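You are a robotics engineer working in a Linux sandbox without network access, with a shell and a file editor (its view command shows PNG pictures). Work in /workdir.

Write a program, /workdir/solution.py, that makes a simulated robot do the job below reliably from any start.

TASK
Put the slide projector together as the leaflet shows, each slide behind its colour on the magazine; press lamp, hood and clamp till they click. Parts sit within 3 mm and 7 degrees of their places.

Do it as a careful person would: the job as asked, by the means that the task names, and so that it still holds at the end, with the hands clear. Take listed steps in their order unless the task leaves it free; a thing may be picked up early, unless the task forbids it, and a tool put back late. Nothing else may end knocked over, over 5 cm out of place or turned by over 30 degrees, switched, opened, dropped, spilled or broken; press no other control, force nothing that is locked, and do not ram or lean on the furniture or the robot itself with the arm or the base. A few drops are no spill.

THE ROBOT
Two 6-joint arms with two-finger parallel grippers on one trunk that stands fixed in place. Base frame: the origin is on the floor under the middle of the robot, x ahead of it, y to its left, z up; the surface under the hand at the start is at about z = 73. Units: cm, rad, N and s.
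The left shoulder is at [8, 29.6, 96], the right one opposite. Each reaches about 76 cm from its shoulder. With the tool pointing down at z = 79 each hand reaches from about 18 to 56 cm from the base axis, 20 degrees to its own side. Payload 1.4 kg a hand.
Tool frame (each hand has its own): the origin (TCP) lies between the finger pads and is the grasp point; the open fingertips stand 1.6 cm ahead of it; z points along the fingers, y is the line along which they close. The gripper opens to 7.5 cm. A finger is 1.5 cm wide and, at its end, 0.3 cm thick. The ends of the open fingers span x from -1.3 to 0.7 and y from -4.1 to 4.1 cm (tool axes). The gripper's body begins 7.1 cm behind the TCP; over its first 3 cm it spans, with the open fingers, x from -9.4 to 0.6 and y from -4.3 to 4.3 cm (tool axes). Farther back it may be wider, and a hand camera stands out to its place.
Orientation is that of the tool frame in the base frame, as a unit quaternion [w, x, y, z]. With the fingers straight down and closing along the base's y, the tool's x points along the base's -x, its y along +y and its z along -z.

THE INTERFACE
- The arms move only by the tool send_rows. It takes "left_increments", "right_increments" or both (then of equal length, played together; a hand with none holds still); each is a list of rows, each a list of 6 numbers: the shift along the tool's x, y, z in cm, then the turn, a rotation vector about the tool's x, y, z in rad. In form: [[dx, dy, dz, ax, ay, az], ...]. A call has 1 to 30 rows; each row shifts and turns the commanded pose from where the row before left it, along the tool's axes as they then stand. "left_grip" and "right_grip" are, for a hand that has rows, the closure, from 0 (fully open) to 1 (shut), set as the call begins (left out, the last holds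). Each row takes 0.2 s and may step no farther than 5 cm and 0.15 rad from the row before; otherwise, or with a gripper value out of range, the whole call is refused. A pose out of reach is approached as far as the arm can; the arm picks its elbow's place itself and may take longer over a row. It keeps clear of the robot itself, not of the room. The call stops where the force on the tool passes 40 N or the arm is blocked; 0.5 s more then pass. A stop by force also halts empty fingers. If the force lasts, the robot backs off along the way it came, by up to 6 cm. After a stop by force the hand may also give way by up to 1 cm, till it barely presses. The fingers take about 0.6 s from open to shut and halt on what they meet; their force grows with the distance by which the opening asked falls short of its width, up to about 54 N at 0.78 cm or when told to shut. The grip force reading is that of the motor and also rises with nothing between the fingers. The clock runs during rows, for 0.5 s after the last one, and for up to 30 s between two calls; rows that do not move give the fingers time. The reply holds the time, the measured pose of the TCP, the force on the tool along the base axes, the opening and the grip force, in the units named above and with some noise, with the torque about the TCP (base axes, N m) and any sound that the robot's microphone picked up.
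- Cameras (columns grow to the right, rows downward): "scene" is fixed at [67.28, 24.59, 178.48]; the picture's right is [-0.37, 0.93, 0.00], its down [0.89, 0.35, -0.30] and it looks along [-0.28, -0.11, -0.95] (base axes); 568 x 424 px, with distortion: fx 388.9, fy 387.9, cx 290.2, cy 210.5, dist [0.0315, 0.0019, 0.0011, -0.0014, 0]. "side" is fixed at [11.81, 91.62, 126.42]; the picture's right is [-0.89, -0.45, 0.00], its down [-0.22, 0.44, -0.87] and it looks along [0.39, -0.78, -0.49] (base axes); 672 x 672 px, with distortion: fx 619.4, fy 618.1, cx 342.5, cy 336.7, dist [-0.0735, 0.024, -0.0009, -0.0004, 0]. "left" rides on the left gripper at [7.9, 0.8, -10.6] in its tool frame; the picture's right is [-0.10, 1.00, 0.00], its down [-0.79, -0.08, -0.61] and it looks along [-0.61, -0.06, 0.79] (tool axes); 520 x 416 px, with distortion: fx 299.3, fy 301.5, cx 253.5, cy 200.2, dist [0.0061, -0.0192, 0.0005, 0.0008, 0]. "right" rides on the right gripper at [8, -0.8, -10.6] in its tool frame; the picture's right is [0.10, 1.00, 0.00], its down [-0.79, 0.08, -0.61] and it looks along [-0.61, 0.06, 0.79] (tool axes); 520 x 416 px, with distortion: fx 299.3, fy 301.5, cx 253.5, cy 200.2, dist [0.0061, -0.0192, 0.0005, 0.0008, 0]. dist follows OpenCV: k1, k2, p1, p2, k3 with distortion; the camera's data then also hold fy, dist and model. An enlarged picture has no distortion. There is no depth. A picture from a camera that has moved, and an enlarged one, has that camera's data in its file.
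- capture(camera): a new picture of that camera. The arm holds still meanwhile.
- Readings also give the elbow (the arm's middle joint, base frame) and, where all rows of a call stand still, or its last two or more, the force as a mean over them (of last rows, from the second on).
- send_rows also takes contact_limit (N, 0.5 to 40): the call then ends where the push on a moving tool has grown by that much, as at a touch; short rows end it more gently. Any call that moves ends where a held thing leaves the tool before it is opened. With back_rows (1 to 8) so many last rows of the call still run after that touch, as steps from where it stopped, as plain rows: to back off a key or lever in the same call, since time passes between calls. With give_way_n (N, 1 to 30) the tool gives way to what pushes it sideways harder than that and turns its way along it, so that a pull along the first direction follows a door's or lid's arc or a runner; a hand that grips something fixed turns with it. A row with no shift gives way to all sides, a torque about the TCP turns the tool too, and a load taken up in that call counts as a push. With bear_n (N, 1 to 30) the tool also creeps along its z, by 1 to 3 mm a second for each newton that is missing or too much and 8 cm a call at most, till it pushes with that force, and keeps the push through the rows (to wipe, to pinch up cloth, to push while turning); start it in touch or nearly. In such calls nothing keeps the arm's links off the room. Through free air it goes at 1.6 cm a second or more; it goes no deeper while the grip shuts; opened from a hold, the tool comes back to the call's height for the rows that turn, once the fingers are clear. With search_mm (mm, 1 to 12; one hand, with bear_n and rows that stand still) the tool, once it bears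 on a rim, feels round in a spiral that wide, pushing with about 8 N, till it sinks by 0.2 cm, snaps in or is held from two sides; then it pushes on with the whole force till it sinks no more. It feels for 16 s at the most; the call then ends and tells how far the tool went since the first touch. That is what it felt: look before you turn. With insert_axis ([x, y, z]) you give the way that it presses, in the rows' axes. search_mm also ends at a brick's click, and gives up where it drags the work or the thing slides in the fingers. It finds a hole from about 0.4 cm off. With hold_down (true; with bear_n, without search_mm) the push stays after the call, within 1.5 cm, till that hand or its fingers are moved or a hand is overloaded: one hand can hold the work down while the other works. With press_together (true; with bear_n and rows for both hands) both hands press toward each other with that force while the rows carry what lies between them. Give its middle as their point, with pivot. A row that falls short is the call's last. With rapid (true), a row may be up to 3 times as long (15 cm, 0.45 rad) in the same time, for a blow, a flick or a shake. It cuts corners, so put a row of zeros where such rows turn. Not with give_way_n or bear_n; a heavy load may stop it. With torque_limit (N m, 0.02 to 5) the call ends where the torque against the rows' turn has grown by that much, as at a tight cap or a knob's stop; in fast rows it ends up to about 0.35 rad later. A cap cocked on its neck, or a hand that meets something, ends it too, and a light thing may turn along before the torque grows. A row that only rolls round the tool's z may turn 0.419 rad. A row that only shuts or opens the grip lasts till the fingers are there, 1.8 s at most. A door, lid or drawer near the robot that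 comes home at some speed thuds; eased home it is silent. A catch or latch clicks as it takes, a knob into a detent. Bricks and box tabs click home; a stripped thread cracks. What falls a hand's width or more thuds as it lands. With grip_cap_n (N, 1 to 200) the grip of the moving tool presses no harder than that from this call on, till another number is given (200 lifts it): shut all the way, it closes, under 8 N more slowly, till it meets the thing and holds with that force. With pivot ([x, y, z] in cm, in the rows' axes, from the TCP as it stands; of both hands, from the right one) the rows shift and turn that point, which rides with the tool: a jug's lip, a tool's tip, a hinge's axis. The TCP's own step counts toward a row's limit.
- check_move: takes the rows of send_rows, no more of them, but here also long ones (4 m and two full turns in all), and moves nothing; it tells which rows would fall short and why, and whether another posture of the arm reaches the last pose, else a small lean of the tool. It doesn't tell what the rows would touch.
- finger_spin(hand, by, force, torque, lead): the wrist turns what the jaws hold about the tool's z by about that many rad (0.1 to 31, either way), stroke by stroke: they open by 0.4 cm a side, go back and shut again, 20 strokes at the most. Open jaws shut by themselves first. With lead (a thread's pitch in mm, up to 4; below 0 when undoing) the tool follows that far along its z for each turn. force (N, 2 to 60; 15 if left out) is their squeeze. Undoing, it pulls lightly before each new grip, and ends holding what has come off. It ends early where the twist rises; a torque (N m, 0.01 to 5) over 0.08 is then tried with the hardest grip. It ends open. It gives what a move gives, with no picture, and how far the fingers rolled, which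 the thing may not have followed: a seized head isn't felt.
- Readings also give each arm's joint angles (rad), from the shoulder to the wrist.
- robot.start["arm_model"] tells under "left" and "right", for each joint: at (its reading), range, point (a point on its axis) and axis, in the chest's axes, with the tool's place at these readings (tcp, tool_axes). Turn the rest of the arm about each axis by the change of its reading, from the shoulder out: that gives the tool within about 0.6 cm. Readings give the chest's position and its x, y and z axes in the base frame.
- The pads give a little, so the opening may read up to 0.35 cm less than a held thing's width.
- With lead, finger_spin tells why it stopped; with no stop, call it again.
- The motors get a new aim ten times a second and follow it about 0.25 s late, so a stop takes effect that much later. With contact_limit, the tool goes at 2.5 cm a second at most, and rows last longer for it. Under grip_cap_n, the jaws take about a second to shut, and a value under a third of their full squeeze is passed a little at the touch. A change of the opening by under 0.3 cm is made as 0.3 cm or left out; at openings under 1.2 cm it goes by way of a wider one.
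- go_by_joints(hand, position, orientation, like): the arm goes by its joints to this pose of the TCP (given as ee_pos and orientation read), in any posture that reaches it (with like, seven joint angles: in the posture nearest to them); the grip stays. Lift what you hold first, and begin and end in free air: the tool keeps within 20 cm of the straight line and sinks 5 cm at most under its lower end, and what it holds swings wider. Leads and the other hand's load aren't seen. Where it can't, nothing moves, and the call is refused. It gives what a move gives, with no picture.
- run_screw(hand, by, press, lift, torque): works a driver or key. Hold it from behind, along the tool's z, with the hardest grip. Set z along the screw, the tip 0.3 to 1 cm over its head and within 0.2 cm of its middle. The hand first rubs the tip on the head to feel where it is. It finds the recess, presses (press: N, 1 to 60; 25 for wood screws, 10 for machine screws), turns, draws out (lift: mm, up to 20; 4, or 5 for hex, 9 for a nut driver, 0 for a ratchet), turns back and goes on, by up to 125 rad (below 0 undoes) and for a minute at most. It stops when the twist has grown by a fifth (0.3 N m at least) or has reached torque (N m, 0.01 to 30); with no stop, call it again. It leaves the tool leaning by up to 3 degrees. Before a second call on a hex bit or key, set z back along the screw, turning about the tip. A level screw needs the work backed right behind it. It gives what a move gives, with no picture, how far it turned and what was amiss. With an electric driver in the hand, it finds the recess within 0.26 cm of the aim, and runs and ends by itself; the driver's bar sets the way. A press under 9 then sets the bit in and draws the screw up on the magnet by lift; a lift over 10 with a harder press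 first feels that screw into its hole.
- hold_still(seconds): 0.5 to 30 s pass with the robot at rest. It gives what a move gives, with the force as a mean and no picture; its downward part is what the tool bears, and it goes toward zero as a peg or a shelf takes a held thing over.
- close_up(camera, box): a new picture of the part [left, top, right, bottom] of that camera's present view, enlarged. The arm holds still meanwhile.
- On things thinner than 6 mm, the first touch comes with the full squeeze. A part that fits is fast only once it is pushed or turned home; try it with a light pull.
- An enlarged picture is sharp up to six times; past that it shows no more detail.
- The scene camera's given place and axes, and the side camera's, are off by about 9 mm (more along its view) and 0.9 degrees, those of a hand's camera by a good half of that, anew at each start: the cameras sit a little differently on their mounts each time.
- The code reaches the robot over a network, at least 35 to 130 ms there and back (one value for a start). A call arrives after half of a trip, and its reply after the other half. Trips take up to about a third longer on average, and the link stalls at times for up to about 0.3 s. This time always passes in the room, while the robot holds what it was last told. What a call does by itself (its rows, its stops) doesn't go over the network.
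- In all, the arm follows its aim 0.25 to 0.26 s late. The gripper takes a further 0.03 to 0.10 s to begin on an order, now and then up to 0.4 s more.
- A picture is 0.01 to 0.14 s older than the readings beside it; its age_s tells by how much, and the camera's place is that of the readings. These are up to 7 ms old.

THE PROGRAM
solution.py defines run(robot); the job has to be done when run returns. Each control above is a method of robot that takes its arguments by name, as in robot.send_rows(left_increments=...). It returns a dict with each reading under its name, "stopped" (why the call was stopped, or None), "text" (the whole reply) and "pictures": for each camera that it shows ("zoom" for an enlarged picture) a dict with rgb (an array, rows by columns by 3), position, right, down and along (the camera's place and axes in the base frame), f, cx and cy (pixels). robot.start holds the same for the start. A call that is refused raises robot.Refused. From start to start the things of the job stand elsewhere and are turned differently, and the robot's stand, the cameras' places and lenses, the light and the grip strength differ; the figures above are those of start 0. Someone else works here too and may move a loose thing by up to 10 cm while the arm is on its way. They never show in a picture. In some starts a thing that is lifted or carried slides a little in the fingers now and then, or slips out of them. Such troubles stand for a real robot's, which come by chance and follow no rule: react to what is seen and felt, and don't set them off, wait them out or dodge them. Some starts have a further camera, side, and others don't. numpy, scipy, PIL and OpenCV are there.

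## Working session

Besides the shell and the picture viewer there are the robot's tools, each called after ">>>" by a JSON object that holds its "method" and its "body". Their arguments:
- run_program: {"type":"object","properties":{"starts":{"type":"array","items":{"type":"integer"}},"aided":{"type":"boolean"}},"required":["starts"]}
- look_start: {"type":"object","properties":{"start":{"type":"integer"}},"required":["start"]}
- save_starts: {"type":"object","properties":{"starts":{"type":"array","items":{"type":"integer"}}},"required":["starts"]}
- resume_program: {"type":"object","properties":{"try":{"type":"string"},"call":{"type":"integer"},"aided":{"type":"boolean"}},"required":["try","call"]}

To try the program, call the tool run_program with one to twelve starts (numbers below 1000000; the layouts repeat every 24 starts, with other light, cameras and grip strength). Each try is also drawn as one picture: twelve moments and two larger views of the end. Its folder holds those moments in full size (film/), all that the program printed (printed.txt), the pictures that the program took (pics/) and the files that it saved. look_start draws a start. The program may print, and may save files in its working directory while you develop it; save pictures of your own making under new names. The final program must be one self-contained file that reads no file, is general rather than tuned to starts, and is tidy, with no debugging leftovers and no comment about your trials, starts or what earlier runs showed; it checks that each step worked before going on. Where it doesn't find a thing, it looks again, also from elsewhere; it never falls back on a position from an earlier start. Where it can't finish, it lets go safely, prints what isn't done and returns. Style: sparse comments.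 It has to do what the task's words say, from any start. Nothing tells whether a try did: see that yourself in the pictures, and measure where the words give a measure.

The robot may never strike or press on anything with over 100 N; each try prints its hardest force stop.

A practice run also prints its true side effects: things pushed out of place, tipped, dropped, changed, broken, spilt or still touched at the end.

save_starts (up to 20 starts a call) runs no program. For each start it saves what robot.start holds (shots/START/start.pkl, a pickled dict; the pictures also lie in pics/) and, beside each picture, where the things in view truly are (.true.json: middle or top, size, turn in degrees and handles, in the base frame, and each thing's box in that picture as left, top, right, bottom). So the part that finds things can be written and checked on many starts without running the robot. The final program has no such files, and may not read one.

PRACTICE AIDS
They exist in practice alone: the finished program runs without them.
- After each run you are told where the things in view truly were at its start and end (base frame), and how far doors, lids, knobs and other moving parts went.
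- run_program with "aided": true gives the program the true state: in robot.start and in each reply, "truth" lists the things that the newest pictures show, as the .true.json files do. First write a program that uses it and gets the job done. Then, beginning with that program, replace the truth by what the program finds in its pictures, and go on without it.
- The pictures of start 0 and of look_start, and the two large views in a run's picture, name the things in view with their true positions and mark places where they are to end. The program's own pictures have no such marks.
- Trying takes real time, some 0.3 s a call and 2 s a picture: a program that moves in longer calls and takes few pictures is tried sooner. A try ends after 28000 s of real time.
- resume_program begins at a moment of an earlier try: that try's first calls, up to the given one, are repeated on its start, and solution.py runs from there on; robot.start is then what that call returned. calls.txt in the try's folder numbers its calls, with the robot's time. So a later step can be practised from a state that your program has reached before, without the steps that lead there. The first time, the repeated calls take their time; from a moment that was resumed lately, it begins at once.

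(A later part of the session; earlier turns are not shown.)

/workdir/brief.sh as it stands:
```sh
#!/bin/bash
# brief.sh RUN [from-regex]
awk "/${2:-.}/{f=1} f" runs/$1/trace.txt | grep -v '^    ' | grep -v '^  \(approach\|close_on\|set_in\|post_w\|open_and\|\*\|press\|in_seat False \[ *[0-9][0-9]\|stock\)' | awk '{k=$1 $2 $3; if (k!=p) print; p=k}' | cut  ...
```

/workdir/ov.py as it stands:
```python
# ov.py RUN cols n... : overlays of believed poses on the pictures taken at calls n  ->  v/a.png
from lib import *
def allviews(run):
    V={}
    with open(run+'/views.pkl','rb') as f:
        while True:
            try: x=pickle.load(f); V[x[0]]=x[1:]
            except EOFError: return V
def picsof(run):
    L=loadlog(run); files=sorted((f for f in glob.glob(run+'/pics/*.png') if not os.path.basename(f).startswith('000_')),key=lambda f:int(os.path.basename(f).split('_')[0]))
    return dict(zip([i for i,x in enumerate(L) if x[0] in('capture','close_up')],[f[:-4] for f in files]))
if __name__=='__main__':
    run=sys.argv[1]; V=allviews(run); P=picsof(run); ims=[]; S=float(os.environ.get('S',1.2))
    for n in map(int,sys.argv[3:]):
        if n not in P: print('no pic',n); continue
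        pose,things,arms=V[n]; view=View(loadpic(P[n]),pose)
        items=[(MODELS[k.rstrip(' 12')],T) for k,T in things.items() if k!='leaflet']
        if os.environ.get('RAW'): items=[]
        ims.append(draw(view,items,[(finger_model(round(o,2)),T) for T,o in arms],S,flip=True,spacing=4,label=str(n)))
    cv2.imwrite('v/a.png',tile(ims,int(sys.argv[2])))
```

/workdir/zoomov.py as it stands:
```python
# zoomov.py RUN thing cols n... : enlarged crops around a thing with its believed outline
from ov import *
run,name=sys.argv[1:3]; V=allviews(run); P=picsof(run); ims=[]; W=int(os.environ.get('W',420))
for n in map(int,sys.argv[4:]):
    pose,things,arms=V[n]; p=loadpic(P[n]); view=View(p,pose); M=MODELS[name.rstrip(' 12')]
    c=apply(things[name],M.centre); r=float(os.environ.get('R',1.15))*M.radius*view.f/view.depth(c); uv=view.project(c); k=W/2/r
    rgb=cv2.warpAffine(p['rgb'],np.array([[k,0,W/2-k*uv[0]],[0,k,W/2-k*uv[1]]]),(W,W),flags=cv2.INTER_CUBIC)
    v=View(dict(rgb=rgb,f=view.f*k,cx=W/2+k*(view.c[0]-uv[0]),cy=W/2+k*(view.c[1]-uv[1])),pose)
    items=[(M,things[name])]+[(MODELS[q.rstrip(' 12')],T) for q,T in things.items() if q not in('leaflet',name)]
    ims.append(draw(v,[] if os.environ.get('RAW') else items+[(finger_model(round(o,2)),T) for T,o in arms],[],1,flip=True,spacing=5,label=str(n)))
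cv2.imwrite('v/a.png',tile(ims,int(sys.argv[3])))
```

>>> {"method": "run_program", "body": {"starts": [166,162,160,158,145,165,167,149,148,157]}}

```text
start 166: the program ran to its end; ended at 1434 s after 707 calls; force stops 0; side effects: none; picture: runs/040_start166/film.png
truly, at the start (base frame, cm): slide projector middle [62.5, 2.4, 77.8], turned -97.0 degrees; lamp mirror middle [49.0, 37.5, 76.3], turned -90.0 degrees; condenser middle [48.6, 43.6, 73.7], turned 6.0 degrees; heat filter middle [49.0, 22.5, 76.3], turned -90.0 degrees; condenser middle [61.1, 43.8, 73.8], turned 90.0 degrees; projection lens middle [77.8, -7.6, 75.2], turned 159.0 degrees; slide magazine middle [59.0, -28.3, 75.1], turned -90.0 degrees; green slide middle [49.0, -28.0, 76.3], turned -90.0 degrees; red slide middle [49.0, -19.0, 76.3], turned -90.0 degrees; white slide middle [49.0, -37.0, 76.3], turned -90.0 degrees; blue slide middle [49.0, -31.0, 76.3], turned -90.0 degrees; yellow slide middle [49.0, -25.0, 76.3], turned -90.0 degrees; purple slide middle [49.0, -34.0, 76.3], turned -90.0 degrees; orange slide middle [49.0, -22.0, 76.3], turned -90.0 degrees; projector lamp middle [51.6, 25.5, 74.9], turned 91.0 degrees; lamp hood middle [74.2, 30.6, 78.1], turned 42.0 degrees
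truly, at the end (base frame, cm): slide projector middle [47.9, 1.8, 77.8], turned -96.0 degrees; lamp mirror middle [53.0, 12.4, 79.3], turned -96.0 degrees; condenser middle [52.0, 2.0, 79.3], turned -96.0 degrees; heat filter middle [52.2, 4.2, 79.3], turned -96.0 degrees; condenser middle [52.4, 6.4, 79.3], turned 84.0 degrees; projection lens middle [51.0, -7.4, 79.3], turned -96.0 degrees; slide magazine middle [43.0, 0.5, 77.3], turned -96.0 degrees; green slide middle [43.6, 5.8, 78.9], turned -96.0 degrees; red slide middle [43.4, 4.3, 78.9], turned -96.0 degrees; white slide middle [43.3, 2.8, 78.9], turned -96.0 degrees; blue slide middle [43.1, 1.3, 78.9], turned -96.0 degrees; yellow slide middle [43.0, -0.2, 78.9], turned -96.0 degrees; purple slide middle [42.8, -1.6, 78.9], turned -96.0 degrees; orange slide middle [42.6, -3.1, 78.9], turned -96.0 degrees; projector lamp middle [52.7, 9.5, 79.0], turned -176.0 degrees; lamp hood middle [52.5, 7.2, 80.3], turned -96.0 degrees
The projector is put together.
cpu 108 calls 707

start 162: the program ran to its end; ended at 1532 s after 740 calls; force stops 0; side effects: none; picture: runs/040_start162/film.png
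truly, at the start (base frame, cm): slide projector middle [54.3, 16.0, 77.8], turned -92.0 degrees; lamp mirror middle [45.3, 51.1, 76.3], turned -87.0 degrees; condenser middle [59.8, 40.7, 76.3], turned 156.0 degrees; heat filter middle [46.0, 36.1, 76.3], turned -87.0 degrees; condenser middle [55.2, 58.7, 73.7], turned -128.0 degrees; projection lens middle [67.2, -3.8, 76.0], turned 114.0 degrees; slide magazine middle [52.6, -11.9, 75.1], turned -96.0 degrees; green slide middle [42.7, -10.6, 76.3], turned -96.0 degrees; red slide middle [43.6, -1.7, 76.3], turned -96.0 degrees; white slide middle [41.8, -19.6, 76.3], turned -96.0 degrees; blue slide middle [42.4, -13.6, 76.3], turned -96.0 degrees; yellow slide middle [43.0, -7.6, 76.3], turned -96.0 degrees; purple slide middle [42.1, -16.6, 76.3], turned -96.0 degrees; orange slide middle [43.3, -4.6, 76.3], turned -96.0 degrees; projector lamp middle [52.1, 35.1, 74.9], turned -16.0 degrees; lamp hood middle [70.4, 46.1, 78.1], turned 103.0 degrees
truly, at the end (base frame, cm): slide projector middle [44.3, 15.4, 77.8], turned -93.0 degrees; lamp mirror middle [48.9, 26.2, 79.3], turned -93.0 degrees; condenser middle [48.6, 20.2, 79.3], turned 87.0 degrees; heat filter middle [48.5, 18.0, 79.3], turned -93.0 degrees; condenser middle [48.4, 15.8, 79.3], turned 87.0 degrees; projection lens middle [47.9, 6.3, 79.3], turned -93.0 degrees; slide magazine middle [39.5, 13.9, 77.3], turned -93.0 degrees; green slide middle [39.7, 19.2, 78.9], turned -93.0 degrees; red slide middle [39.7, 17.7, 78.9], turned -93.0 degrees; white slide middle [39.6, 16.2, 78.9], turned -93.0 degrees; blue slide middle [39.5, 14.7, 78.9], turned -92.0 degrees; yellow slide middle [39.4, 13.2, 78.9], turned -93.0 degrees; purple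 slide middle [39.4, 11.7, 78.9], turned -93.0 degrees; orange slide middle [39.3, 10.2, 78.9], turned -92.0 degrees; projector lamp middle [48.8, 23.3, 79.0], turned -153.0 degrees; lamp hood middle [48.6, 21.0, 80.3], turned -93.0 degrees
the fingers did not close on the hood
found missing []
the fingers did not close on the hood
found missing []
the fingers did not close on the hood
found missing []
the fingers did not close on the lens
found lens[72.   0.1 75.1] missing []
The projector is put together.
cpu 131 calls 740

start 160: the program ran to its end; ended at 1274 s after 656 calls; force stops 0; side effects: none; picture: runs/040_start160/film.png
truly, at the start (base frame, cm): slide projector middle [49.9, -0.3, 77.8], turned -92.0 degrees; lamp mirror middle [39.0, 37.5, 76.3], turned -90.0 degrees; condenser middle [50.3, 35.6, 76.3], turned 5.0 degrees; heat filter middle [39.0, 22.5, 76.3], turned -90.0 degrees; condenser middle [44.1, 44.6, 73.7], turned -161.0 degrees; projection lens middle [59.4, -25.1, 76.3], turned -93.0 degrees; slide magazine middle [49.2, -28.8, 75.1], turned -93.0 degrees; green slide middle [39.3, -27.9, 76.3], turned -93.0 degrees; red slide middle [39.8, -18.9, 76.3], turned -93.0 degrees; white slide middle [38.7, -36.9, 76.3], turned -93.0 degrees; blue slide middle [39.1, -30.9, 76.3], turned -93.0 degrees; yellow slide middle [39.4, -24.9, 76.3], turned -93.0 degrees; purple slide middle [38.9, -33.9, 76.3], turned -93.0 degrees; orange slide middle [39.6, -21.9, 76.3], turned -93.0 degrees; projector lamp middle [57.9, 15.3, 74.1], turned 127.0 degrees; lamp hood middle [65.5, 31.5, 78.0], turned -98.0 degrees
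truly, at the end (base frame, cm): slide projector middle [42.3, -2.2, 77.8], turned -86.0 degrees; lamp mirror middle [45.5, 9.0, 79.3], turned -85.0 degrees; condenser middle [45.9, 3.1, 79.3], turned -86.0 degrees; heat filter middle [46.1, 0.9, 79.3], turned -86.0 degrees; condenser middle [46.3, -1.3, 79.3], turned -86.0 degrees; projection lens middle [47.1, -10.9, 79.3], turned -86.0 degrees; slide magazine middle [37.7, -4.4, 77.3], turned -86.0 degrees; green slide middle [37.4, 0.9, 78.9], turned -86.0 degrees; red slide middle [37.5, -0.6, 78.9], turned -86.0 degrees; white slide middle [37.6, -2.1, 78.9], turned -86.0 degrees; blue slide middle [37.6, -3.6, 78.9], turned -86.0 degrees; yellow slide middle [37.8, -5.1, 78.9], turned -86.0 degrees; purple slide middle [37.9, -6.6, 78.9], turned -86.0 degrees; orange slide middle [38.0, -8.1, 78.9], turned -86.0 degrees; lamp hood middle [45.9, 3.9, 80.3], turned -86.0 degrees; lens clamp middle [46.9, -10.3, 80.2], turned -86.0 degrees
the fingers did not close on the hood
found missing []
the fingers did not close on the hood
found missing []
the fingers did not close on the hood
found missing []
The projector is put together.
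cpu 115 calls 656

start 158: the program ran to its end; ended at 1524 s after 747 calls; force stops 0; side effects: none; picture: runs/040_start158/film.png
truly, at the start (base frame, cm): slide projector middle [54.0, 0.5, 77.8], turned -4.0 degrees; lamp mirror middle [44.4, 40.1, 76.3], turned -90.0 degrees; condenser middle [43.8, 37.4, 75.8], turned -102.0 degrees; heat filter middle [44.3, 25.0, 76.3], turned -90.0 degrees; condenser middle [53.6, 39.1, 76.3], turned -60.0 degrees; projection lens middle [64.9, -17.8, 76.0], turned -164.0 degrees; slide magazine middle [52.8, -27.8, 75.1], turned -91.0 degrees; green slide middle [42.8, -27.4, 76.3], turned -91.0 degrees; red slide middle [42.9, -18.4, 76.3], turned -91.0 degrees; white slide middle [42.7, -36.4, 76.3], turned -91.0 degrees; blue slide middle [42.8, -30.4, 76.3], turned -91.0 degrees; yellow slide middle [42.9, -24.4, 76.3], turned -91.0 degrees; purple slide middle [42.8, -33.4, 76.3], turned -91.0 degrees; orange slide middle [42.9, -21.4, 76.3], turned -91.0 degrees; projector lamp middle [46.3, 21.7, 74.9], turned -135.0 degrees; lamp hood middle [61.0, 22.0, 78.1], turned -130.0 degrees
truly, at the end (base frame, cm): slide projector middle [50.2, -2.6, 77.8], turned -5.0 degrees; lamp mirror middle [39.6, 2.4, 79.3], turned -5.0 degrees; condenser middle [49.9, 1.5, 79.3], turned 175.0 degrees; heat filter middle [47.8, 1.7, 79.3], turned -5.0 degrees; condenser middle [45.6, 1.9, 79.3], turned -5.0 degrees; projection lens middle [59.5, 0.7, 79.3], turned -5.0 degrees; slide magazine middle [51.6, -7.5, 77.3], turned -5.0 degrees; green slide middle [46.3, -7.0, 78.9], turned -5.0 degrees; red slide middle [47.8, -7.2, 78.9], turned -5.0 degrees; white slide middle [49.3, -7.3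, 78.9], turned -5.0 degrees; blue slide middle [50.8, -7.5, 78.9], turned -4.0 degrees; yellow slide middle [52.3, -7.6, 78.9], turned -5.0 degrees; purple slide middle [53.8, -7.7, 78.9], turned -5.0 degrees; orange slide middle [55.3, -7.8, 78.9], turned -5.0 degrees; projector lamp middle [42.5, 2.1, 79.0], turned -113.0 degrees; lamp hood middle [44.7, 1.9, 80.3], turned -5.0 degrees
The projector is put together.
cpu 118 calls 747

start 145: the program ran to its end; ended at 1665 s after 805 calls; force stops 0; side effects: none; picture: runs/040_start145/film.png
truly, at the start (base frame, cm): slide projector middle [49.2, 12.1, 77.8], turned -97.0 degrees; lamp mirror middle [37.9, 47.2, 76.3], turned -89.0 degrees; condenser middle [46.7, 39.5, 76.3], turned 70.0 degrees; heat filter middle [38.2, 32.2, 76.3], turned -89.0 degrees; condenser middle [48.3, 54.8, 73.7], turned -66.0 degrees; projection lens middle [58.3, -3.8, 75.2], turned -157.0 degrees; slide magazine middle [49.0, -18.3, 75.1], turned -90.0 degrees; green slide middle [39.0, -18.0, 76.3], turned -90.0 degrees; red slide middle [39.0, -9.0, 76.3], turned -90.0 degrees; white slide middle [39.0, -27.0, 76.3], turned -90.0 degrees; blue slide middle [39.0, -21.0, 76.3], turned -90.0 degrees; yellow slide middle [39.0, -15.0, 76.3], turned -90.0 degrees; purple slide middle [39.0, -24.0, 76.3], turned -90.0 degrees; orange slide middle [39.0, -12.0, 76.3], turned -90.0 degrees; projector lamp middle [48.4, 29.7, 74.9], turned 92.0 degrees; lamp hood middle [59.4, 36.4, 78.1], turned -87.0 degrees
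truly, at the end (base frame, cm): slide projector middle [41.8, 11.1, 77.8], turned -97.0 degrees; lamp mirror middle [47.1, 21.4, 79.3], turned -97.0 degrees; condenser middle [46.4, 15.5, 79.3], turned 83.0 degrees; heat filter middle [46.1, 13.3, 79.3], turned -98.0 degrees; condenser middle [45.8, 11.1, 79.3], turned -97.0 degrees; projection lens middle [44.7, 1.7, 79.3], turned -97.0 degrees; slide magazine middle [36.9, 9.9, 77.3], turned -97.0 degrees; green slide middle [37.6, 15.2, 78.9], turned -97.0 degrees; red slide middle [37.4, 13.7, 78.9], turned -97.0 degrees; white slide middle [37.2, 12.2, 78.9], turned -97.0 degrees; blue slide middle [37.0, 10.7, 78.9], turned -97.0 degrees; yellow slide middle [36.8, 9.2, 78.9], turned -98.0 degrees; purple slide middle [36.6, 7.8, 78.9], turned -97.0 degrees; orange slide middle [36.4, 6.3, 78.9], turned -97.0 degrees; projector lamp middle [46.8, 18.6, 79.0], turned 96.0 degrees; lamp hood middle [46.5, 16.3, 80.3], turned -98.0 degrees
the lamp does not go in
the lamp has slid in the fingers
the lamp has slid in the fingers
the lamp has slid in the fingers
the lamp has slid in the fingers
the lamp has slid in the fingers
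the lamp has slid in the fingers
found missing []
the clamp has moved
The projector is put together.
cpu 142 calls 805

start 165: the program ran to its end; ended at 1662 s after 797 calls; force stops 1, the hardest at 40 N; side effects: none; picture: runs/040_start165/film.png
truly, at the start (base frame, cm): slide projector middle [51.2, 1.1, 77.8], turned -97.0 degrees; lamp mirror middle [39.9, 38.4, 76.3], turned -94.0 degrees; condenser middle [46.2, 37.9, 76.3], turned -6.0 degrees; heat filter middle [38.8, 23.4, 76.3], turned -94.0 degrees; condenser middle [46.6, 27.6, 76.3], turned 137.0 degrees; projection lens middle [58.0, -23.7, 76.3], turned -90.0 degrees; slide magazine middle [48.1, -27.9, 75.1], turned -90.0 degrees; green slide middle [38.1, -27.7, 76.3], turned -90.0 degrees; red slide middle [38.1, -18.7, 76.3], turned -90.0 degrees; white slide middle [38.1, -36.7, 76.3], turned -90.0 degrees; blue slide middle [38.1, -30.7, 76.3], turned -90.0 degrees; yellow slide middle [38.1, -24.7, 76.3], turned -90.0 degrees; purple slide middle [38.1, -33.7, 76.3], turned -90.0 degrees; orange slide middle [38.1, -21.7, 76.3], turned -90.0 degrees; projector lamp middle [54.3, 23.9, 74.9], turned 124.0 degrees; lamp hood middle [62.0, 28.5, 78.1], turned -103.0 degrees
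truly, at the end (base frame, cm): slide projector middle [45.6, 1.4, 77.8], turned -98.0 degrees; lamp mirror middle [51.1, 11.8, 79.3], turned -98.0 degrees; condenser middle [49.7, 1.5, 79.3], turned -98.0 degrees; heat filter middle [50.0, 3.6, 79.3], turned -98.0 degrees; condenser middle [50.3, 5.8, 79.3], turned 82.0 degrees; projection lens middle [48.3, -8.0, 79.3], turned -98.0 degrees; slide magazine middle [40.5, -1.1, 77.7], turned -97.0 degrees; green slide middle [41.4, 5.6, 78.5], turned -97.0 degrees; red slide middle [41.2, 4.3, 79.0], turned -97.0 degrees; white slide middle [41.0, 2.8, 79.1], turned -97.0 degrees; blue slide middle [40.8, 1.4, 79.2], turned -97.0 degrees; yellow slide middle [40.6, -0.1, 79.3], turned -97.0 degrees; purple slide middle [40.3, -1.6, 79.4], turned -97.0 degrees; orange slide middle [40.2, -3.1, 79.5], turned -97.0 degrees; projector lamp middle [50.7, 8.9, 79.0], turned 165.0 degrees; lamp hood middle [50.4, 6.6, 80.3], turned -98.0 degrees
shove hood F=0.0 [62.5 27.9 78.1] to [59.6 18.6 78.1] by -6
found hood[60.  18.7 77.8] missing []
the magazine is not where it was
the right arm was stopped: stopped in row 9 (right hand): the force on the tool passed its limit at 40 N (the readings are from after the stop); the commanded pose is now the measured one
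ctor[45.7  1.5 77.8] mirror[51.2 11.8 79.3] filter[50.   3.7 79.3] lamp[50.8  9.  78.9] condenser 1[50.4  5.9 79.2] condenser 2[49.7  1.5 79.3] hood[50.4  6.7 80.3] magazine[40.7  0.4 77.4] missing []
the right arm was held up
2 -27.4  74.7] red[ 35.8 -18.3  76.3] orange[ 35.8 -21.3  76.3] yellow[ 35.7 -24.3  76.3] green[ 35.5 -27.   76.2] blue[ 35.7 -30.3  76.3] purple[ 35.6 -33.3  76.3] white[ 35.6 -36.3  76.3] missing []
found missing []
The projector is put together.
cpu 120 calls 797

start 167: the program ran to its end; ended at 1841 s after 856 calls; force stops 0; side effects: none; picture: runs/040_start167/film.png
truly, at the start (base frame, cm): slide projector middle [55.0, 11.3, 77.8], turned -172.0 degrees; lamp mirror middle [44.7, 46.3, 76.3], turned -93.0 degrees; condenser middle [58.2, 37.1, 76.3], turned -164.0 degrees; heat filter middle [44.0, 31.3, 76.3], turned -93.0 degrees; condenser middle [54.0, 48.8, 76.3], turned 52.0 degrees; projection lens middle [64.2, -12.6, 76.3], turned -92.0 degrees; slide magazine middle [54.1, -16.4, 75.1], turned -92.0 degrees; green slide middle [44.1, -15.7, 76.3], turned -92.0 degrees; red slide middle [44.5, -6.7, 76.3], turned -92.0 degrees; white slide middle [43.8, -24.7, 76.3], turned -92.0 degrees; blue slide middle [44.0, -18.7, 76.3], turned -92.0 degrees; yellow slide middle [44.2, -12.7, 76.3], turned -92.0 degrees; purple slide middle [43.9, -21.7, 76.3], turned -92.0 degrees; orange slide middle [44.4, -9.7, 76.3], turned -92.0 degrees; projector lamp middle [54.1, 33.3, 76.8], turned -93.0 degrees; lamp hood middle [66.4, 38.0, 78.1], turned 93.0 degrees
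truly, at the end (base frame, cm): slide projector middle [49.2, 15.0, 77.8], turned -164.0 degrees; lamp mirror middle [60.8, 14.0, 79.3], turned -164.0 degrees; condenser middle [55.1, 12.5, 79.3], turned -164.0 degrees; heat filter middle [53.0, 11.9, 79.3], turned -165.0 degrees; condenser middle [50.8, 11.3, 79.3], turned 16.0 degrees; projection lens middle [41.6, 8.7, 79.3], turned -164.0 degrees; slide magazine middle [46.2, 19.1, 77.3], turned -164.0 degrees; green slide middle [51.3, 20.5, 78.9], turned -164.0 degrees; red slide middle [49.8, 20.1, 78.9], turned -165.0 degrees; white slide middle [48.4, 19.7, 78.9], turned -164.0 degrees; blue slide middle [46.9, 19.3, 78.9], turned -165.0 degrees; yellow slide middle [45.5, 18.9, 78.9], turned -164.0 degrees; purple slide middle [44.1, 18.5, 78.9], turned -164.0 degrees; orange slide middle [42.6, 18.1, 78.9], turned -164.0 degrees; projector lamp middle [58.1, 13.3, 79.0], turned -165.0 degrees; lamp hood middle [55.9, 12.7, 80.3], turned -164.0 degrees
the fingers met something at the hood
found missing []
the lens slipped out of the fingers
found lens[ 64.3 -12.8  75.9] missing []
the fingers met something at the magazine
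found missing []
the purple does not go in
The projector is put together.
cpu 158 calls 856

start 149: the program ran to its end; ended at 1405 s after 706 calls; force stops 0; side effects: none; picture: runs/040_start149/film.png
truly, at the start (base frame, cm): slide projector middle [59.3, 7.2, 77.8], turned -89.0 degrees; lamp mirror middle [49.0, 42.5, 76.3], turned -90.0 degrees; condenser middle [56.6, 34.1, 76.3], turned -4.0 degrees; heat filter middle [49.0, 27.5, 76.3], turned -90.0 degrees; condenser middle [49.2, 49.8, 73.7], turned -56.0 degrees; projection lens middle [67.8, -17.7, 76.3], turned -91.0 degrees; slide magazine middle [57.8, -21.8, 75.1], turned -91.0 degrees; green slide middle [47.8, -21.4, 76.3], turned -91.0 degrees; red slide middle [47.9, -12.4, 76.3], turned -91.0 degrees; white slide middle [47.7, -30.4, 76.3], turned -91.0 degrees; blue slide middle [47.8, -24.4, 76.3], turned -91.0 degrees; yellow slide middle [47.8, -18.4, 76.3], turned -91.0 degrees; purple slide middle [47.7, -27.4, 76.3], turned -91.0 degrees; orange slide middle [47.9, -15.4, 76.3], turned -91.0 degrees; projector lamp middle [56.0, 26.9, 74.9], turned 98.0 degrees; lamp hood middle [76.1, 38.3, 78.0], turned -128.0 degrees
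truly, at the end (base frame, cm): slide projector middle [50.7, 5.2, 77.8], turned -85.0 degrees; lamp mirror middle [53.8, 16.5, 79.3], turned -85.0 degrees; condenser middle [54.3, 10.5, 79.3], turned -85.0 degrees; heat filter middle [54.5, 8.3, 79.3], turned -85.0 degrees; condenser middle [54.7, 6.2, 79.3], turned 95.0 degrees; projection lens middle [55.6, -3.3, 79.3], turned -85.0 degrees; slide magazine middle [46.2, 3.0, 77.3], turned -85.0 degrees; green slide middle [45.7, 8.3, 78.9], turned -85.0 degrees; red slide middle [45.8, 6.7, 78.9], turned -85.0 degrees; white slide middle [46.0, 5.3, 78.9], turned -85.0 degrees; blue slide middle [46.1, 3.8, 78.9], turned -85.0 degrees; yellow slide middle [46.2, 2.3, 78.9], turned -85.0 degrees; purple slide middle [46.4, 0.8, 78.9], turned -85.0 degrees; orange slide middle [46.5, -0.7, 78.9], turned -85.0 degrees; projector lamp middle [54.0, 13.6, 79.0], turned -165.0 degrees; lamp hood middle [54.2, 11.3, 80.3], turned -85.0 degrees
the magazine slipped out of the fingers
found magazine[ 56.1 -26.4  75.4] missing []
The projector is put together.
cpu 111 calls 706

start 148: the program ran to its end; ended at 1057 s after 563 calls; force stops 0; side effects: none; picture: runs/040_start148/film.png
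truly, at the start (base frame, cm): slide projector middle [54.0, 6.6, 77.8], turned -88.0 degrees; lamp mirror middle [43.4, 42.6, 76.3], turned -94.0 degrees; condenser middle [46.7, 38.8, 76.3], turned -88.0 degrees; heat filter middle [42.4, 27.6, 76.3], turned -94.0 degrees; condenser middle [54.2, 42.0, 76.3], turned -27.0 degrees; projection lens middle [66.7, -13.3, 75.8], turned 155.0 degrees; slide magazine middle [52.6, -22.5, 75.1], turned -88.0 degrees; green slide middle [42.6, -22.5, 76.3], turned -88.0 degrees; red slide middle [42.4, -13.5, 76.3], turned -88.0 degrees; white slide middle [42.8, -31.5, 76.3], turned -88.0 degrees; blue slide middle [42.7, -25.5, 76.3], turned -88.0 degrees; yellow slide middle [42.5, -19.5, 76.3], turned -88.0 degrees; purple slide middle [42.8, -28.5, 76.3], turned -88.0 degrees; orange slide middle [42.4, -16.5, 76.3], turned -88.0 degrees; projector lamp middle [49.5, 25.1, 74.9], turned 33.0 degrees; lamp hood middle [65.3, 35.2, 78.1], turned 71.0 degrees
truly, at the end (base frame, cm): slide projector middle [48.9, 5.2, 77.8], turned -89.0 degrees; lamp mirror middle [52.7, 16.2, 79.3], turned -89.0 degrees; condenser middle [52.9, 5.8, 79.3], turned -89.0 degrees; heat filter middle [52.9, 8.0, 79.3], turned -89.0 degrees; condenser middle [52.9, 10.2, 79.3], turned -89.0 degrees; projection lens middle [52.9, -3.7, 79.3], turned -89.0 degrees; slide magazine middle [44.1, 3.3, 77.3], turned -89.0 degrees; green slide middle [44.1, 8.6, 78.9], turned -89.0 degrees; red slide middle [44.1, 7.2, 78.9], turned -89.0 degrees; white slide middle [44.1, 5.6, 78.9], turned -89.0 degrees; blue slide middle [44.2, 4.1, 78.9], turned -89.0 degrees; yellow slide middle [44.2, 2.6, 78.9], turned -90.0 degrees; purple slide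 middle [44.2, 1.1, 78.9], turned -89.0 degrees; orange slide middle [44.2, -0.4, 78.9], turned -89.0 degrees; projector lamp middle [52.8, 13.3, 79.0], turned 173.0 degrees; lamp hood middle [52.8, 11.0, 80.3], turned -89.0 degrees
The projector is put together.
cpu 89 calls 563

start 157: the program ran to its end; ended at 1543 s after 749 calls; force stops 0; side effects: none; picture: runs/040_start157/film.png
truly, at the start (base frame, cm): slide projector middle [54.8, 0.6, 77.8], turned 24.0 degrees; lamp mirror middle [44.0, 37.5, 76.3], turned -90.0 degrees; condenser middle [46.3, 40.4, 76.3], turned -93.0 degrees; heat filter middle [44.0, 22.5, 76.3], turned -90.0 degrees; condenser middle [49.5, 31.8, 76.3], turned -103.0 degrees; projection lens middle [64.5, -10.1, 75.2], turned -7.0 degrees; slide magazine middle [54.0, -28.3, 75.1], turned -90.0 degrees; green slide middle [44.0, -28.0, 76.3], turned -90.0 degrees; red slide middle [44.0, -19.0, 76.3], turned -90.0 degrees; white slide middle [44.0, -37.0, 76.3], turned -90.0 degrees; blue slide middle [44.0, -31.0, 76.3], turned -90.0 degrees; yellow slide middle [44.0, -25.0, 76.3], turned -90.0 degrees; purple slide middle [44.0, -34.0, 76.3], turned -90.0 degrees; orange slide middle [44.0, -22.0, 76.3], turned -90.0 degrees; projector lamp middle [58.5, 14.4, 74.1], turned -31.0 degrees; lamp hood middle [65.7, 23.1, 78.1], turned 2.0 degrees
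truly, at the end (base frame, cm): slide projector middle [48.7, -2.7, 77.8], turned 22.0 degrees; lamp mirror middle [37.0, -3.1, 79.3], turned 22.0 degrees; condenser middle [42.6, -0.9, 79.3], turned -158.0 degrees; heat filter middle [44.6, -0.1, 79.3], turned -158.0 degrees; condenser middle [46.6, 0.8, 79.3], turned -158.0 degrees; projection lens middle [55.5, 4.4, 79.3], turned 22.0 degrees; slide magazine middle [52.1, -6.4, 77.3], turned 22.0 degrees; green slide middle [47.2, -8.3, 78.9], turned 22.0 degrees; red slide middle [48.6, -7.8, 78.9], turned 22.0 degrees; white slide middle [50.0, -7.2, 78.9], turned 22.0 degrees; blue slide middle [51.4, -6.7, 78.9], turned 22.0 degrees; yellow slide middle [52.8, -6.1, 78.9], turned 22.0 degrees; purple slide middle [54.2, -5.6, 78.9], turned 22.0 degrees; orange slide middle [55.6, -5.0, 78.9], turned 22.0 degrees; lamp hood middle [41.8, -1.2, 80.3], turned 22.0 degrees; lens clamp middle [55.0, 4.2, 80.2], turned -158.0 degrees
the condenser 2 slipped out of the fingers
found condenser 2[54.6 35.4 74.5] missing []
the clamp has moved
the clamp is not where it was
found missing []
found missing []
The projector is put together.
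cpu 142 calls 749
```

```bash
cd /workdir; rm -rf src_040; cp -r src src_040
./brief.sh 040_start165 '== magazine' | cut -c1-200 | head -70
```

```text
 == magazine (call 376, t=787.2)
  plan_pick R g=460 w=0.90 cost=1.15 skew=0 tilts 20>0  0.1s
the magazine is not where it was
  search (call 382)
  plan_pick R g=354 w=5.67 cost=0.65 skew=0 tilts 15>15  0.1s
  plan_place R g=0 w=5.62 cost=0.25 skew=0 tilts 0>15  0.0s
  in_seat True [0.04 0.02 0.31] [ 1.05 -4.81  3.02]
  labels
  labels ['green', 'red', 'white', 'blue', 'yellow', 'purple', 'orange']
 == green (call 412, t=862.1)
  plan_pick R g=410 w=0.30 cost=0.15 skew=0 tilts 7>7  0.4s
  plan_place R g=0 w=0.26 cost=0.00 skew=0 tilts 0>7  0.1s
the right arm was stopped: stopped in row 9 (right hand): the force on the tool passed its limit at 40 N (the readings are from after the stop); the commanded pose is now
found projector[45.7  1.5 77.8] mirror[51.2 11.8 79.3] filter[50.   3.7 79.3] lamp[50.8  9.  78.9] condenser 1[50.4  5.9 79.2] condenser 2[49.7  1.5 79.3] hood[50.4  6.7 
  plan_place R g=0 w=0.26 cost=1.31 skew=0 tilts 0>32 via [ 37.85 -27.6   76.3 ] up [ 0. -1.  0.] 3.1s
the right arm was held up
found slide tray[ 46.2 -27.4  74.7] red[ 35.8 -18.3  76.3] orange[ 35.8 -21.3  76.3] yellow[ 35.7 -24.3  76.3] green[ 35.5 -27.   76.2] blue[ 35.7 -30.3  76.3] purple[ 35
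  plan_pick R g=426 w=0.30 cost=1.40 skew=0 tilts 26>67  0.2s
  plan_place R g=0 w=0.26 cost=1.04 skew=0 tilts 0>67  0.2s
  in_seat True [ 0.1  -0.28  2.45] [-4.52  0.1   2.6 ]
 == red (call 586, t=1265.7)
  plan_pick R g=218 w=0.30 cost=0.31 skew=0 tilts 8>7  0.4s
  plan_place R g=0 w=0.26 cost=0.00 skew=0 tilts 0>7  0.2s
  in_seat True [ 0.17 -0.06  4.24] [-3.16  0.05  2.82]
 == white (call 613, t=1318.8)
  plan_pick R g=410 w=0.30 cost=0.15 skew=0 tilts 8>7  0.3s
  plan_place R g=0 w=0.26 cost=0.00 skew=0 tilts 0>7  0.2s
  in_seat True [ 0.14 -0.02  3.1 ] [-1.64  0.02  2.86]
 == blue (call 640, t=1373.5)
  plan_pick R g=216 w=0.30 cost=0.15 skew=0 tilts 0>1  0.3s
  plan_place R g=0 w=0.26 cost=0.00 skew=0 tilts 0>1  0.2s
  in_seat True [0.13 0.08 4.06] [-0.13  0.    2.96]
 == yellow (call 669, t=1434.7)
  plan_pick R g=216 w=0.30 cost=0.15 skew=0 tilts 0>1  0.3s
  plan_place R g=0 w=0.26 cost=0.00 skew=0 tilts 0>1  0.2s
  in_seat True [0.2  0.14 2.86] [1.3  0.03 3.02]
 == purple (call 696, t=1488.8)
  plan_pick R g=214 w=0.30 cost=0.15 skew=0 tilts 7>8  0.3s
  plan_place R g=0 w=0.26 cost=0.00 skew=0 tilts 0>8  0.2s
  in_seat True [0.15 0.15 2.97] [2.86 0.01 3.03]
 == orange (call 724, t=1546.5)
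  plan_pick R g=214 w=0.30 cost=0.15 skew=0 tilts 7>8  0.3s
  plan_place R g=0 w=0.26 cost=0.01 skew=0 tilts 0>8  0.1s
  in_seat True [0.13 0.04 3.75] [4.38 0.05 2.92]
 == hood (call 753, t=1604.8)
  in_seat True [0.1  0.03 0.26] [-5.81  3.98  3.03]
 == lens (call 755, t=1604.8)
  in_seat True [ 0.07 -0.05  0.4 ] [8.96 3.93 6.26]
 == clamp (call 757, t=1604.8)
  in_seat True [ 0.01 -0.06  1.54] [8.44 3.99 5.19]
 == magazine (call 761, t=1611.6)
  in_seat True [0.05 0.26 2.01] [ 0.99 -4.81  3.24]
 == green (call 763, t=1611.6)
  in_seat True [ 0.08 -0.44  3.46] [-4.5   0.08  2.43]
 == red (call 765, t=1611.6)
  in_seat True [ 0.11 -0.05  3.26] [-3.11  0.02  2.83]
 == white (call 767, t=1611.6)
  in_seat True [ 0.1  -0.02  2.38] [-1.6   0.    2.86]
 == blue (call 769, t=1611.6)
  in_seat True [0.11 0.02 3.19] [-0.11 -0.02  2.9 ]
 == yellow (call 771, t=1611.6)
  in_seat True [0.17 0.08 2.07] [ 1.34 -0.01  2.96]
 == purple (call 773, t=1611.6)
  in_seat True [0.13 0.11 2.43] [ 2.88 -0.04  2.99]
 == orange (call 775, t=1611.6)
found missing []
  in_seat True [0.17 0.04 3.1 ] [4.33 0.02 2.92]
  finish (call 796)
The projector is put together.
cpu 120 calls 797
```

```bash
cd /workdir; awk '/== green/{f=1} /== red/{exit} f' runs/040_start165/trace.txt | sed 's/  */ /g' | grep -v 'approach\|close_on\|in_seat F\|plan_pick' | cut -c1-150 | head -62
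```

```text
 == green (call 412, t=862.1)
 #413 t=866.5 r n=13 [37.62, -27.26, 85.55] F[0.9, -0.5, -0.3] op=4.0/0.1 
 @414 r slide tra 0.58/743/c1 d=0.19,0.2; *green 0.62/101/c0 d=0.03,0.6
 #415 t=870.9 r n=17 [37.51, -27.69, 81.75] F[0.4, 0.1, -0.3] op=1.2/0.0 
 @416 r slide tra 0.59/762/c0 d=0.03,0.0; *green 0.60/100/c0 d=0.01,0.1
 #417 t=876.0 r n=21 [37.84, -27.59, 79.02] F[0.0, 0.9, -0.2] op=1.2/0.1 
 #418 t=877.6 r n=2 [37.85, -27.58, 79.03] F[0.3, 0.2, -0.6] op=0.26/30.9 
 #419 t=878.8 r n=3 [37.67, -27.55, 80.99] F[-0.1, 0.6, -0.6] op=0.26/30.6 
 #421 t=881.2 r n=8 [37.63, -27.6, 89.81] F[-1.6, 0.2, -0.9] op=0.26/31.0 
 @422 r slide tra 0.63/440/c1 d=0.15,0.1; projector 0.69/70/c0 d=0.04,0.1; *green 0.50/92/c1 d=0.06,0.8
 plan_place R g=0 w=0.26 cost=0.00 skew=0 tilts 0>7 0.1s
 set_in (call 422)
 #423 t=886.5 l n=21 [15.34, 58.19, 101.03] F[0.3, -1.1, -1.4] op=7.48/0.1 
 #424 t=890.6 r n=17 [39.16, 6.04, 90.39] F[-1.5, -0.7, -1.1] op=0.26/30.6 
 post_witness (call 424)
 @425 r projector 0.49/471/c1 d=0.24,0.3; magazine 0.60/900/c1 d=0.04,0.1; hood 0.82/514/c1 d=0.01,0.1; optics tr 0.64/78/c1 d=0.08,0.1; *green 0.55/1
 @426 top projector 0.58/233/c0 d=0.02,0.0; optics tr 0.83/146/c3 d=0.02,0.0; hood 0.59/174/c0 d=0.00,0.0; magazine? 0.35/154/c2 d=0.00,0.0; slide tra
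 #427 t=893.0 r n=5 [39.14, 6.4, 86.12] F[0.2, -0.5, 0.4] op=0.26/30.3 
 #428 t=896.9 r n=16 [39.06, 6.32, 84.78] F[-0.1, -0.9, -0.2] op=0.26/29.8 
 @429 r projector 0.47/462/c2 d=0.09,0.3; magazine 0.61/900/c2 d=0.09,0.0; hood 0.83/459/c1 d=0.03,0.0; optics tr 0.55/55/c0 d=0.02,0.0; *green 0.46/1
 @430 top projector 0.58/264/c0 d=0.01,0.0; optics tr 0.81/156/c2 d=0.01,0.0; hood 0.58/191/c0 d=0.00,0.0; magazine!! 0.17/175/c2 d=0.00,0.0; *green!!
 #431 t=901.4 r n=16 [39.48, 6.39, 84.52] F[2.3, 1.8, -0.2] op=0.26/30.6 
 #432 t=905.0 r n=15 [39.63, 6.36, 84.07] F[-0.1, -1.0, 5.2] op=0.26/30.6 
 feel left [0.12 0.02 1.53]
 #433 t=908.2 r n=13 [39.55, 6.34, 84.08] F[-1.2, -0.4, 3.4] op=0.26/30.7 
 bear [0.04 0. 0.04] [-0.1 -0.3 0.1]
 #434 t=912.3 r n=17 [39.56, 6.3, 84.51] F[0.1, -0.3, 0.4] op=0.26/30.6 
 @435 r projector 0.42/450/c2 d=0.12,0.2; magazine 0.60/900/c1 d=0.05,0.0; hood 0.82/488/c1 d=0.02,0.0; optics tr 0.64/77/c0 d=0.02,0.0; *green? 0.38/
 @436 top projector 0.55/267/c0 d=0.00,0.0; optics tr 0.81/152/c2 d=0.01,0.0; hood 0.61/200/c0 d=0.00,0.0; magazine!! 0.10/69/c0 d=0.00,0.0; *green!! 
 #437 t=916.9 r n=16 [39.53, 6.37, 84.07] F[-2.7, -2.4, 4.9] op=0.26/30.5 
 feel left [-0.01 0.06 1.58]
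 #438 t=920.1 r n=13 [39.5, 6.36, 84.08] F[-1.3, -0.4, 4.7] op=0.26/30.2 
 bear [-0.04 0.05 0.03] [ 0. -0.4 0.3]
 #439 t=924.1 r n=17 [39.5, 6.34, 84.39] F[0.7, 0.7, -0.8] op=0.26/30.4 
 @440 r projector 0.43/453/c1 d=0.08,0.1; magazine 0.60/900/c1 d=0.04,0.0; hood 0.82/487/c1 d=0.02,0.0; optics tr 0.63/77/c0 d=0.02,0.0; *green 0.50/1
 @441 top projector 0.52/269/c0 d=0.00,0.0; optics tr 0.81/145/c2 d=0.01,0.0; hood 0.60/200/c0 d=0.00,0.0; magazine!! 0.09/70/c0 d=0.00,0.0; *green!! 
 post_witness (call 441)
 @442 r projector 0.44/450/c1 d=0.02,0.1; magazine 0.60/900/c1 d=0.02,0.0; hood 0.82/474/c1 d=0.01,0.0; optics tr 0.65/80/c0 d=0.01,0.0; *green 0.49/1
 @443 top projector 0.53/262/c0 d=0.00,0.0; optics tr 0.81/146/c2 d=0.01,0.0; hood 0.61/199/c0 d=0.00,0.0; magazine!! 0.09/69/c0 d=0.00,0.0; *green!! 
 #444 t=929.2 r n=15 [39.81, 6.38, 84.24] F[0.1, 0.3, 0.8] op=0.26/30.6 
 #445 t=932.7 r n=14 [40.0, 6.31, 84.28] F[0.7, 1.5, 0.3] op=0.26/30.7 
 #446 t=936.5 r n=16 [39.94, 6.34, 84.08] F[-0.6, -1.0, 7.4] op=0.26/30.6 
 feel left [ 0.01 -0.02 1.86]
 #447 t=939.7 r n=13 [39.79, 6.51, 84.07] F[-0.6, -0.6, 5.9] op=0.26/30.0 
 bear [-0.13 0.14 0.03] [-0.1 -0. 0.1]
 #448 t=943.7 r n=17 [40.01, 6.41, 84.23] F[-0.6, 0.0, 0.4] op=0.26/30.0 
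 @449 r magazine 0.61/900/c0 d=0.05,0.1; projector 0.43/417/c2 d=0.07,0.2; hood 0.82/495/c1 d=0.02,0.0; optics tr 0.64/83/c0 d=0.02,0.0; *green? 0.37/
 @450 top projector 0.57/250/c0 d=0.00,0.0; optics tr 0.81/151/c1 d=0.01,0.0; hood 0.62/195/c0 d=0.00,0.0; *green!! 0.00/0/c0 d=0.00,0.0
 #451 t=947.9 r n=14 [40.09, 6.38, 84.25] F[0.2, -0.2, 1.6] op=0.26/30.9 
 #452 t=951.7 r n=16 [40.06, 6.34, 84.09] F[-0.6, -0.1, 6.9] op=0.26/30.3 
 feel left [-0.06 0.03 1.88]
 #453 t=954.9 r n=13 [40.04, 6.39, 84.12] F[0.7, 1.2, 5.1] op=0.26/30.5 
 bear [-0.08 0.07 0.06] [0.2 0.1 0.1]
 #454 t=958.8 r n=16 [39.87, 6.26, 84.21] F[0.6, -0.9, -0.5] op=0.26/30.5 
 @455 r projector 0.42/411/c1 d=0.03,0.1; magazine 0.60/900/c1 d=0.03,0.0; hood 0.82/504/c1 d=0.02,0.0; optics tr 0.64/80/c0 d=0.02,0.0; *green 0.47/1
 @456 top projector 0.57/244/c0 d=0.00,0.0; optics tr 0.81/154/c1 d=0.00,0.0; hood 0.63/199/c0 d=0.00,0.0; *green!! 0.00/0/c0 d=0.00,0.0
 #457 t=963.1 r n=15 [40.13, 6.28, 84.22] F[1.7, 1.4, 2.7] op=0.26/30.5 
 #458 t=966.5 r n=14 [40.17, 6.25, 84.18] F[-0.8, -1.0, 2.4] op=0.26/30.4 
 #459 t=970.0 r n=14 [40.17, 6.25, 84.17] F[-0.9, -1.6, 1.9] op=0.26/30.7 
 #460 t=973.8 r n=16 [40.21, 6.21, 84.0] F[-2.9, -4.5, 8.4] op=0.26/30.9 
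 feel left [-0.1 -0.16 2.12]
 #461 t=977.0 r n=13 [40.36, 6.34, 84.04] F[0.8, -0.1, 6.6] op=0.26/30.8 
```

```bash
cd /workdir; awk '/== green/{f=1} /== red/{exit} f' runs/040_start165/trace.txt | sed 's/  */ /g; s/ \(optics tr\|hood\|slide tra\|lens\)[?!]* [0-9.]*\/[0-9]*\/c[0-9]* d=[0-9.,]*;//g' | grep -v 'approach\|close_on\|in_seat F\|top \|bear\|feel left' | cut -c1-150 | awk '/#461/{f=1} f' | awk 'NR>22' | uniq | head -75; W=400 R=1.8 python zoomov.py runs/040_start165 "green" 3 429 435 455 2>&1 | tail -3
```

```text
 #486 t=1041.7 r n=15 [40.29, 6.48, 83.65] F[-0.8, -1.6, 8.6] op=0.26/30.2 
 #487 t=1045.0 r n=13 [40.21, 6.5, 83.63] F[-1.2, -1.2, 6.0] op=0.26/30.9 
 #488 t=1049.0 r n=17 [40.33, 6.51, 83.79] F[-0.7, -1.2, 1.8] op=0.26/30.2 
 @489 r magazine!! 0.26/900/c3 d=0.00,0.0; projector 0.44/401/c0 d=0.08,0.1; *green!! 0.32/105/c4 d=0.00,0.0
 #491 t=1053.4 r n=14 [40.29, 6.51, 83.8] F[-0.4, -0.9, 2.5] op=0.26/30.5 
 #492 t=1056.8 r n=14 [40.29, 6.53, 83.79] F[0.0, -0.9, 3.1] op=0.26/30.9 
 #493 t=1060.2 r n=14 [40.26, 6.54, 83.81] F[0.2, -0.8, 1.0] op=0.26/30.3 
 #494 t=1063.9 r n=15 [40.25, 6.55, 83.61] F[-0.5, -1.4, 8.9] op=0.26/30.1 
 #495 t=1067.1 r n=13 [40.19, 6.58, 83.64] F[0.0, -2.3, 7.4] op=0.26/30.5 
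 #496 t=1071.2 r n=17 [40.09, 6.47, 83.86] F[0.4, -1.0, 0.8] op=0.26/30.3 
 @497 r magazine!! 0.28/900/c3 d=0.00,0.0; projector 0.45/404/c0 d=0.07,0.1; *green? 0.42/99/c8 d=1.49,35.4
 #499 t=1078.0 r n=26 [37.47, 6.33, 82.87] F[-3.3, -2.2, 3.2] op=0.26/30.1 
 #500 t=1081.6 r n=15 [37.67, 6.24, 82.94] F[-5.9, -0.5, 4.5] op=0.26/30.5 
 #501 t=1085.2 r n=15 [38.77, 6.19, 83.26] F[-8.4, -0.9, 4.4] op=0.26/30.7 
 #502 t=1089.0 r n=16 [38.71, 6.21, 83.08] F[-14.0, -3.1, 13.7] op=0.26/30.9 
 #503 t=1092.9 r n=16 [38.64, 6.26, 83.07] F[-9.4, -1.4, 11.5] op=0.26/30.5 
 #504 t=1097.1 r n=18 [38.76, 6.27, 83.25] F[-8.0, -2.4, 4.7] op=0.26/30.6 
 @505 r magazine!! 0.28/758/c8 d=0.00,0.0; projector 0.57/290/c2 d=0.37,0.4; *green!! 0.32/93/c1 d=0.00,0.0
 #507 t=1101.4 r n=14 [38.8, 6.23, 83.26] F[-9.0, -1.9, 5.6] op=0.26/30.2 
 #508 t=1104.8 r n=14 [38.81, 6.21, 83.27] F[-9.6, -2.4, 6.9] op=0.26/30.1 
 #509 t=1108.2 r n=14 [38.81, 6.2, 83.27] F[-9.3, -2.8, 4.7] op=0.26/30.1 
 #510 t=1112.0 r n=16 [38.82, 6.24, 83.05] F[-15.7, -5.0, 13.6] op=0.26/30.2 
 #511 t=1115.8 r n=16 [38.71, 6.31, 83.03] F[-11.4, -2.1, 11.8] op=0.26/30.4 
 #512 t=1120.1 r n=18 [38.88, 6.09, 83.3] F[-11.2, -2.4, 5.5] op=0.26/30.4 
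 @513 r magazine!! 0.28/708/c11 d=0.00,0.0; projector 0.56/292/c1 d=0.16,0.2; *green 0.47/83/c3 d=0.89,9.0
 #515 t=1125.1 r n=18 [38.84, 5.99, 83.14] F[-17.3, -4.0, 12.4] op=0.26/30.1 
 #516 t=1128.8 r n=15 [38.92, 5.93, 83.11] F[-19.7, -4.1, 14.7] op=0.26/30.5 
 #517 t=1132.3 r n=14 [39.0, 5.9, 83.01] F[-25.7, -5.7, 17.5] op=0.26/30.9 
 #518 t=1134.7 r n=18 [38.98, 6.21, 83.27] F[-0.4, 0.7, 0.4] op=0.26/30.7 stopped in row 9 (right hand): the force on the tool passed its limit at 40 
the right arm was stopped: stopped in row 9 (right hand): the force on the tool passed its limit at 40 N (the readings are from after the stop); the c
 #519 t=1135.5 r n=1 [39.03, 6.18, 83.26] F[-0.4, 0.4, -0.4] op=0.26/30.9 stops so far: 1, the hardest at 40 N
 #520 t=1137.5 r n=7 [39.25, 5.91, 87.88] F[1.1, 0.3, -0.1] op=0.26/30.3 stops so far: 1, the hardest at 40 N
 #521 t=1141.4 r n=16 [42.57, -33.55, 89.6] F[-0.7, 0.1, -0.2] op=0.26/29.6 stops so far: 1, the hardest at 40 N
 stock @528
 *slide tra 0.71/581/c0 d=0.01,0.0
 *optics tr 0.83/475/c1 d=0.01,0.0
 *projector 0.56/486/c1 d=1.34,5.5
found projector[45.7 1.5 77.8] mirror[51.2 11.8 79.3] filter[50. 3.7 79.3] lamp[50.8 9. 78.9] condenser 1[50.4 5.9 79.2] condenser 2[49.7 1.5 79.3] ho
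 @529 r *green!! 0.37/78/c0 d=0.00,0.0
 plan_place R g=0 w=0.26 cost=1.31 skew=0 tilts 0>32 via [ 37.85 -27.6 76.3 ] up [ 0. -1. 0.] 3.1s
 set_in (call 529)
 #530 t=1149.0 r n=9 [37.62, -27.89, 84.74] F[-0.6, 0.2, 0.1] op=0.26/30.6 stops so far: 1, the hardest at 40 N
 post_witness (call 530)
 #531 t=1154.5 l n=24 [29.83, 1.87, 100.41] F[-0.9, 0.1, -0.5] op=7.48/0.1 stops so far: 1, the hardest at 40 N
 @532 r *green!! 0.28/113/c1 d=0.00,0.0
 @533 l *green!! 0.29/128/c19 d=0.00,0.0
 #534 t=1157.1 r n=6 [37.22, -27.63, 78.95] F[1.8, 0.2, 4.9] op=0.26/30.7 stops so far: 1, the hardest at 40 N
 #535 t=1161.3 r n=18 [37.14, -27.7, 78.85] F[1.7, -0.2, 7.3] op=0.26/30.4 stops so far: 1, the hardest at 40 N
 @536 r *green!! 0.30/90/c1 d=0.00,0.0
 @537 l *green!! 0.26/181/c7 d=0.00,0.0
 #538 t=1165.8 r n=16 [37.02, -27.56, 78.51] F[4.4, 0.0, 14.2] op=0.26/30.1 stops so far: 1, the hardest at 40 N
 #539 t=1169.7 r n=16 [36.95, -27.52, 78.32] F[7.6, -0.6, 21.0] op=0.26/30.3 stops so far: 1, the hardest at 40 N
 #540 t=1173.5 r n=16 [36.88, -27.44, 78.08] F[9.3, -1.1, 25.1] op=0.26/30.3 stops so far: 1, the hardest at 40 N
 #541 t=1178.3 r n=21 [36.77, -27.18, 74.67] F[5.2, -2.1, 24.0] op=0.26/30.5 stops so far: 1, the hardest at 40 N
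 open_and_leave (call 541)
 #542 t=1179.1 r n=1 [36.81, -27.13, 74.62] F[6.0, -2.6, 24.7] op=0.26/30.3 stops so far: 1, the hardest at 40 N
 #543 t=1180.3 r n=2 [36.68, -26.99, 74.6] F[6.5, -0.7, 24.6] op=0.93/0.7 stops so far: 1, the hardest at 40 N
 #544 t=1183.8 r n=14 [36.77, -26.94, 74.75] F[5.4, -0.9, 19.9] op=0.93/1.1 stops so far: 1, the hardest at 40 N
 #545 t=1185.8 r n=7 [39.12, -26.8, 76.87] F[2.0, -0.6, -0.5] op=0.93/0.3 stops so far: 1, the hardest at 40 N
 #546 t=1187.8 r n=7 [39.76, -26.68, 75.11] F[5.7, -0.8, 20.9] op=0.92/0.0 stops so far: 1, the hardest at 40 N
the right arm was held up
 #547 t=1188.7 r n=1 [39.76, -26.68, 75.11] F[4.9, -0.5, 19.3] op=0.92/0.3 stops so far: 1, the hardest at 40 N
 #548 t=1191.7 r n=12 [40.27, -26.61, 78.7] F[0.8, 0.5, -0.8] op=0.92/0.0 stops so far: 1, the hardest at 40 N
 #549 t=1193.5 r n=6 [40.19, -26.29, 74.75] F[2.2, -1.2, 6.9] op=0.92/0.4 stops so far: 1, the hardest at 40 N
 #550 t=1199.0 l n=24 [15.68, 58.08, 100.96] F[1.1, 0.3, -0.3] op=7.48/0.0 stops so far: 1, the hardest at 40 N
 #551 t=1205.3 r n=27 [12.78, -62.58, 99.53] F[0.5, -0.5, -0.1] op=0.92/0.1 stops so far: 1, the hardest at 40 N
 stock @558
 *slide tra 0.70/517/c1 d=2.16,0.3
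 *optics tr 0.83/475/c1 d=0.00,0.0
 *projector 0.56/485/c0 d=0.00,0.0
found slide tray[ 46.2 -27.4 74.7] red[ 35.8 -18.3 76.3] orange[ 35.8 -21.3 76.3] yellow[ 35.7 -24.3 76.3] green[ 35.5 -27. 76.2] blue[ 35.7 -30.3 76.
 plan_pick R g=426 w=0.30 cost=1.40 skew=0 tilts 26>67 0.2s
 #559 t=1212.1 r n=18 [38.12, -26.96, 83.94] F[-1.8, 0.0, 1.0] op=4.02/0.2 stops so far: 1, the hardest at 40 N
 @560 r *green 0.55/92/c3 d=0.28,3.8
 plan_pick R g=426 w=0.30 cost=0.92 skew=0 tilts 29>67 0.2s
```

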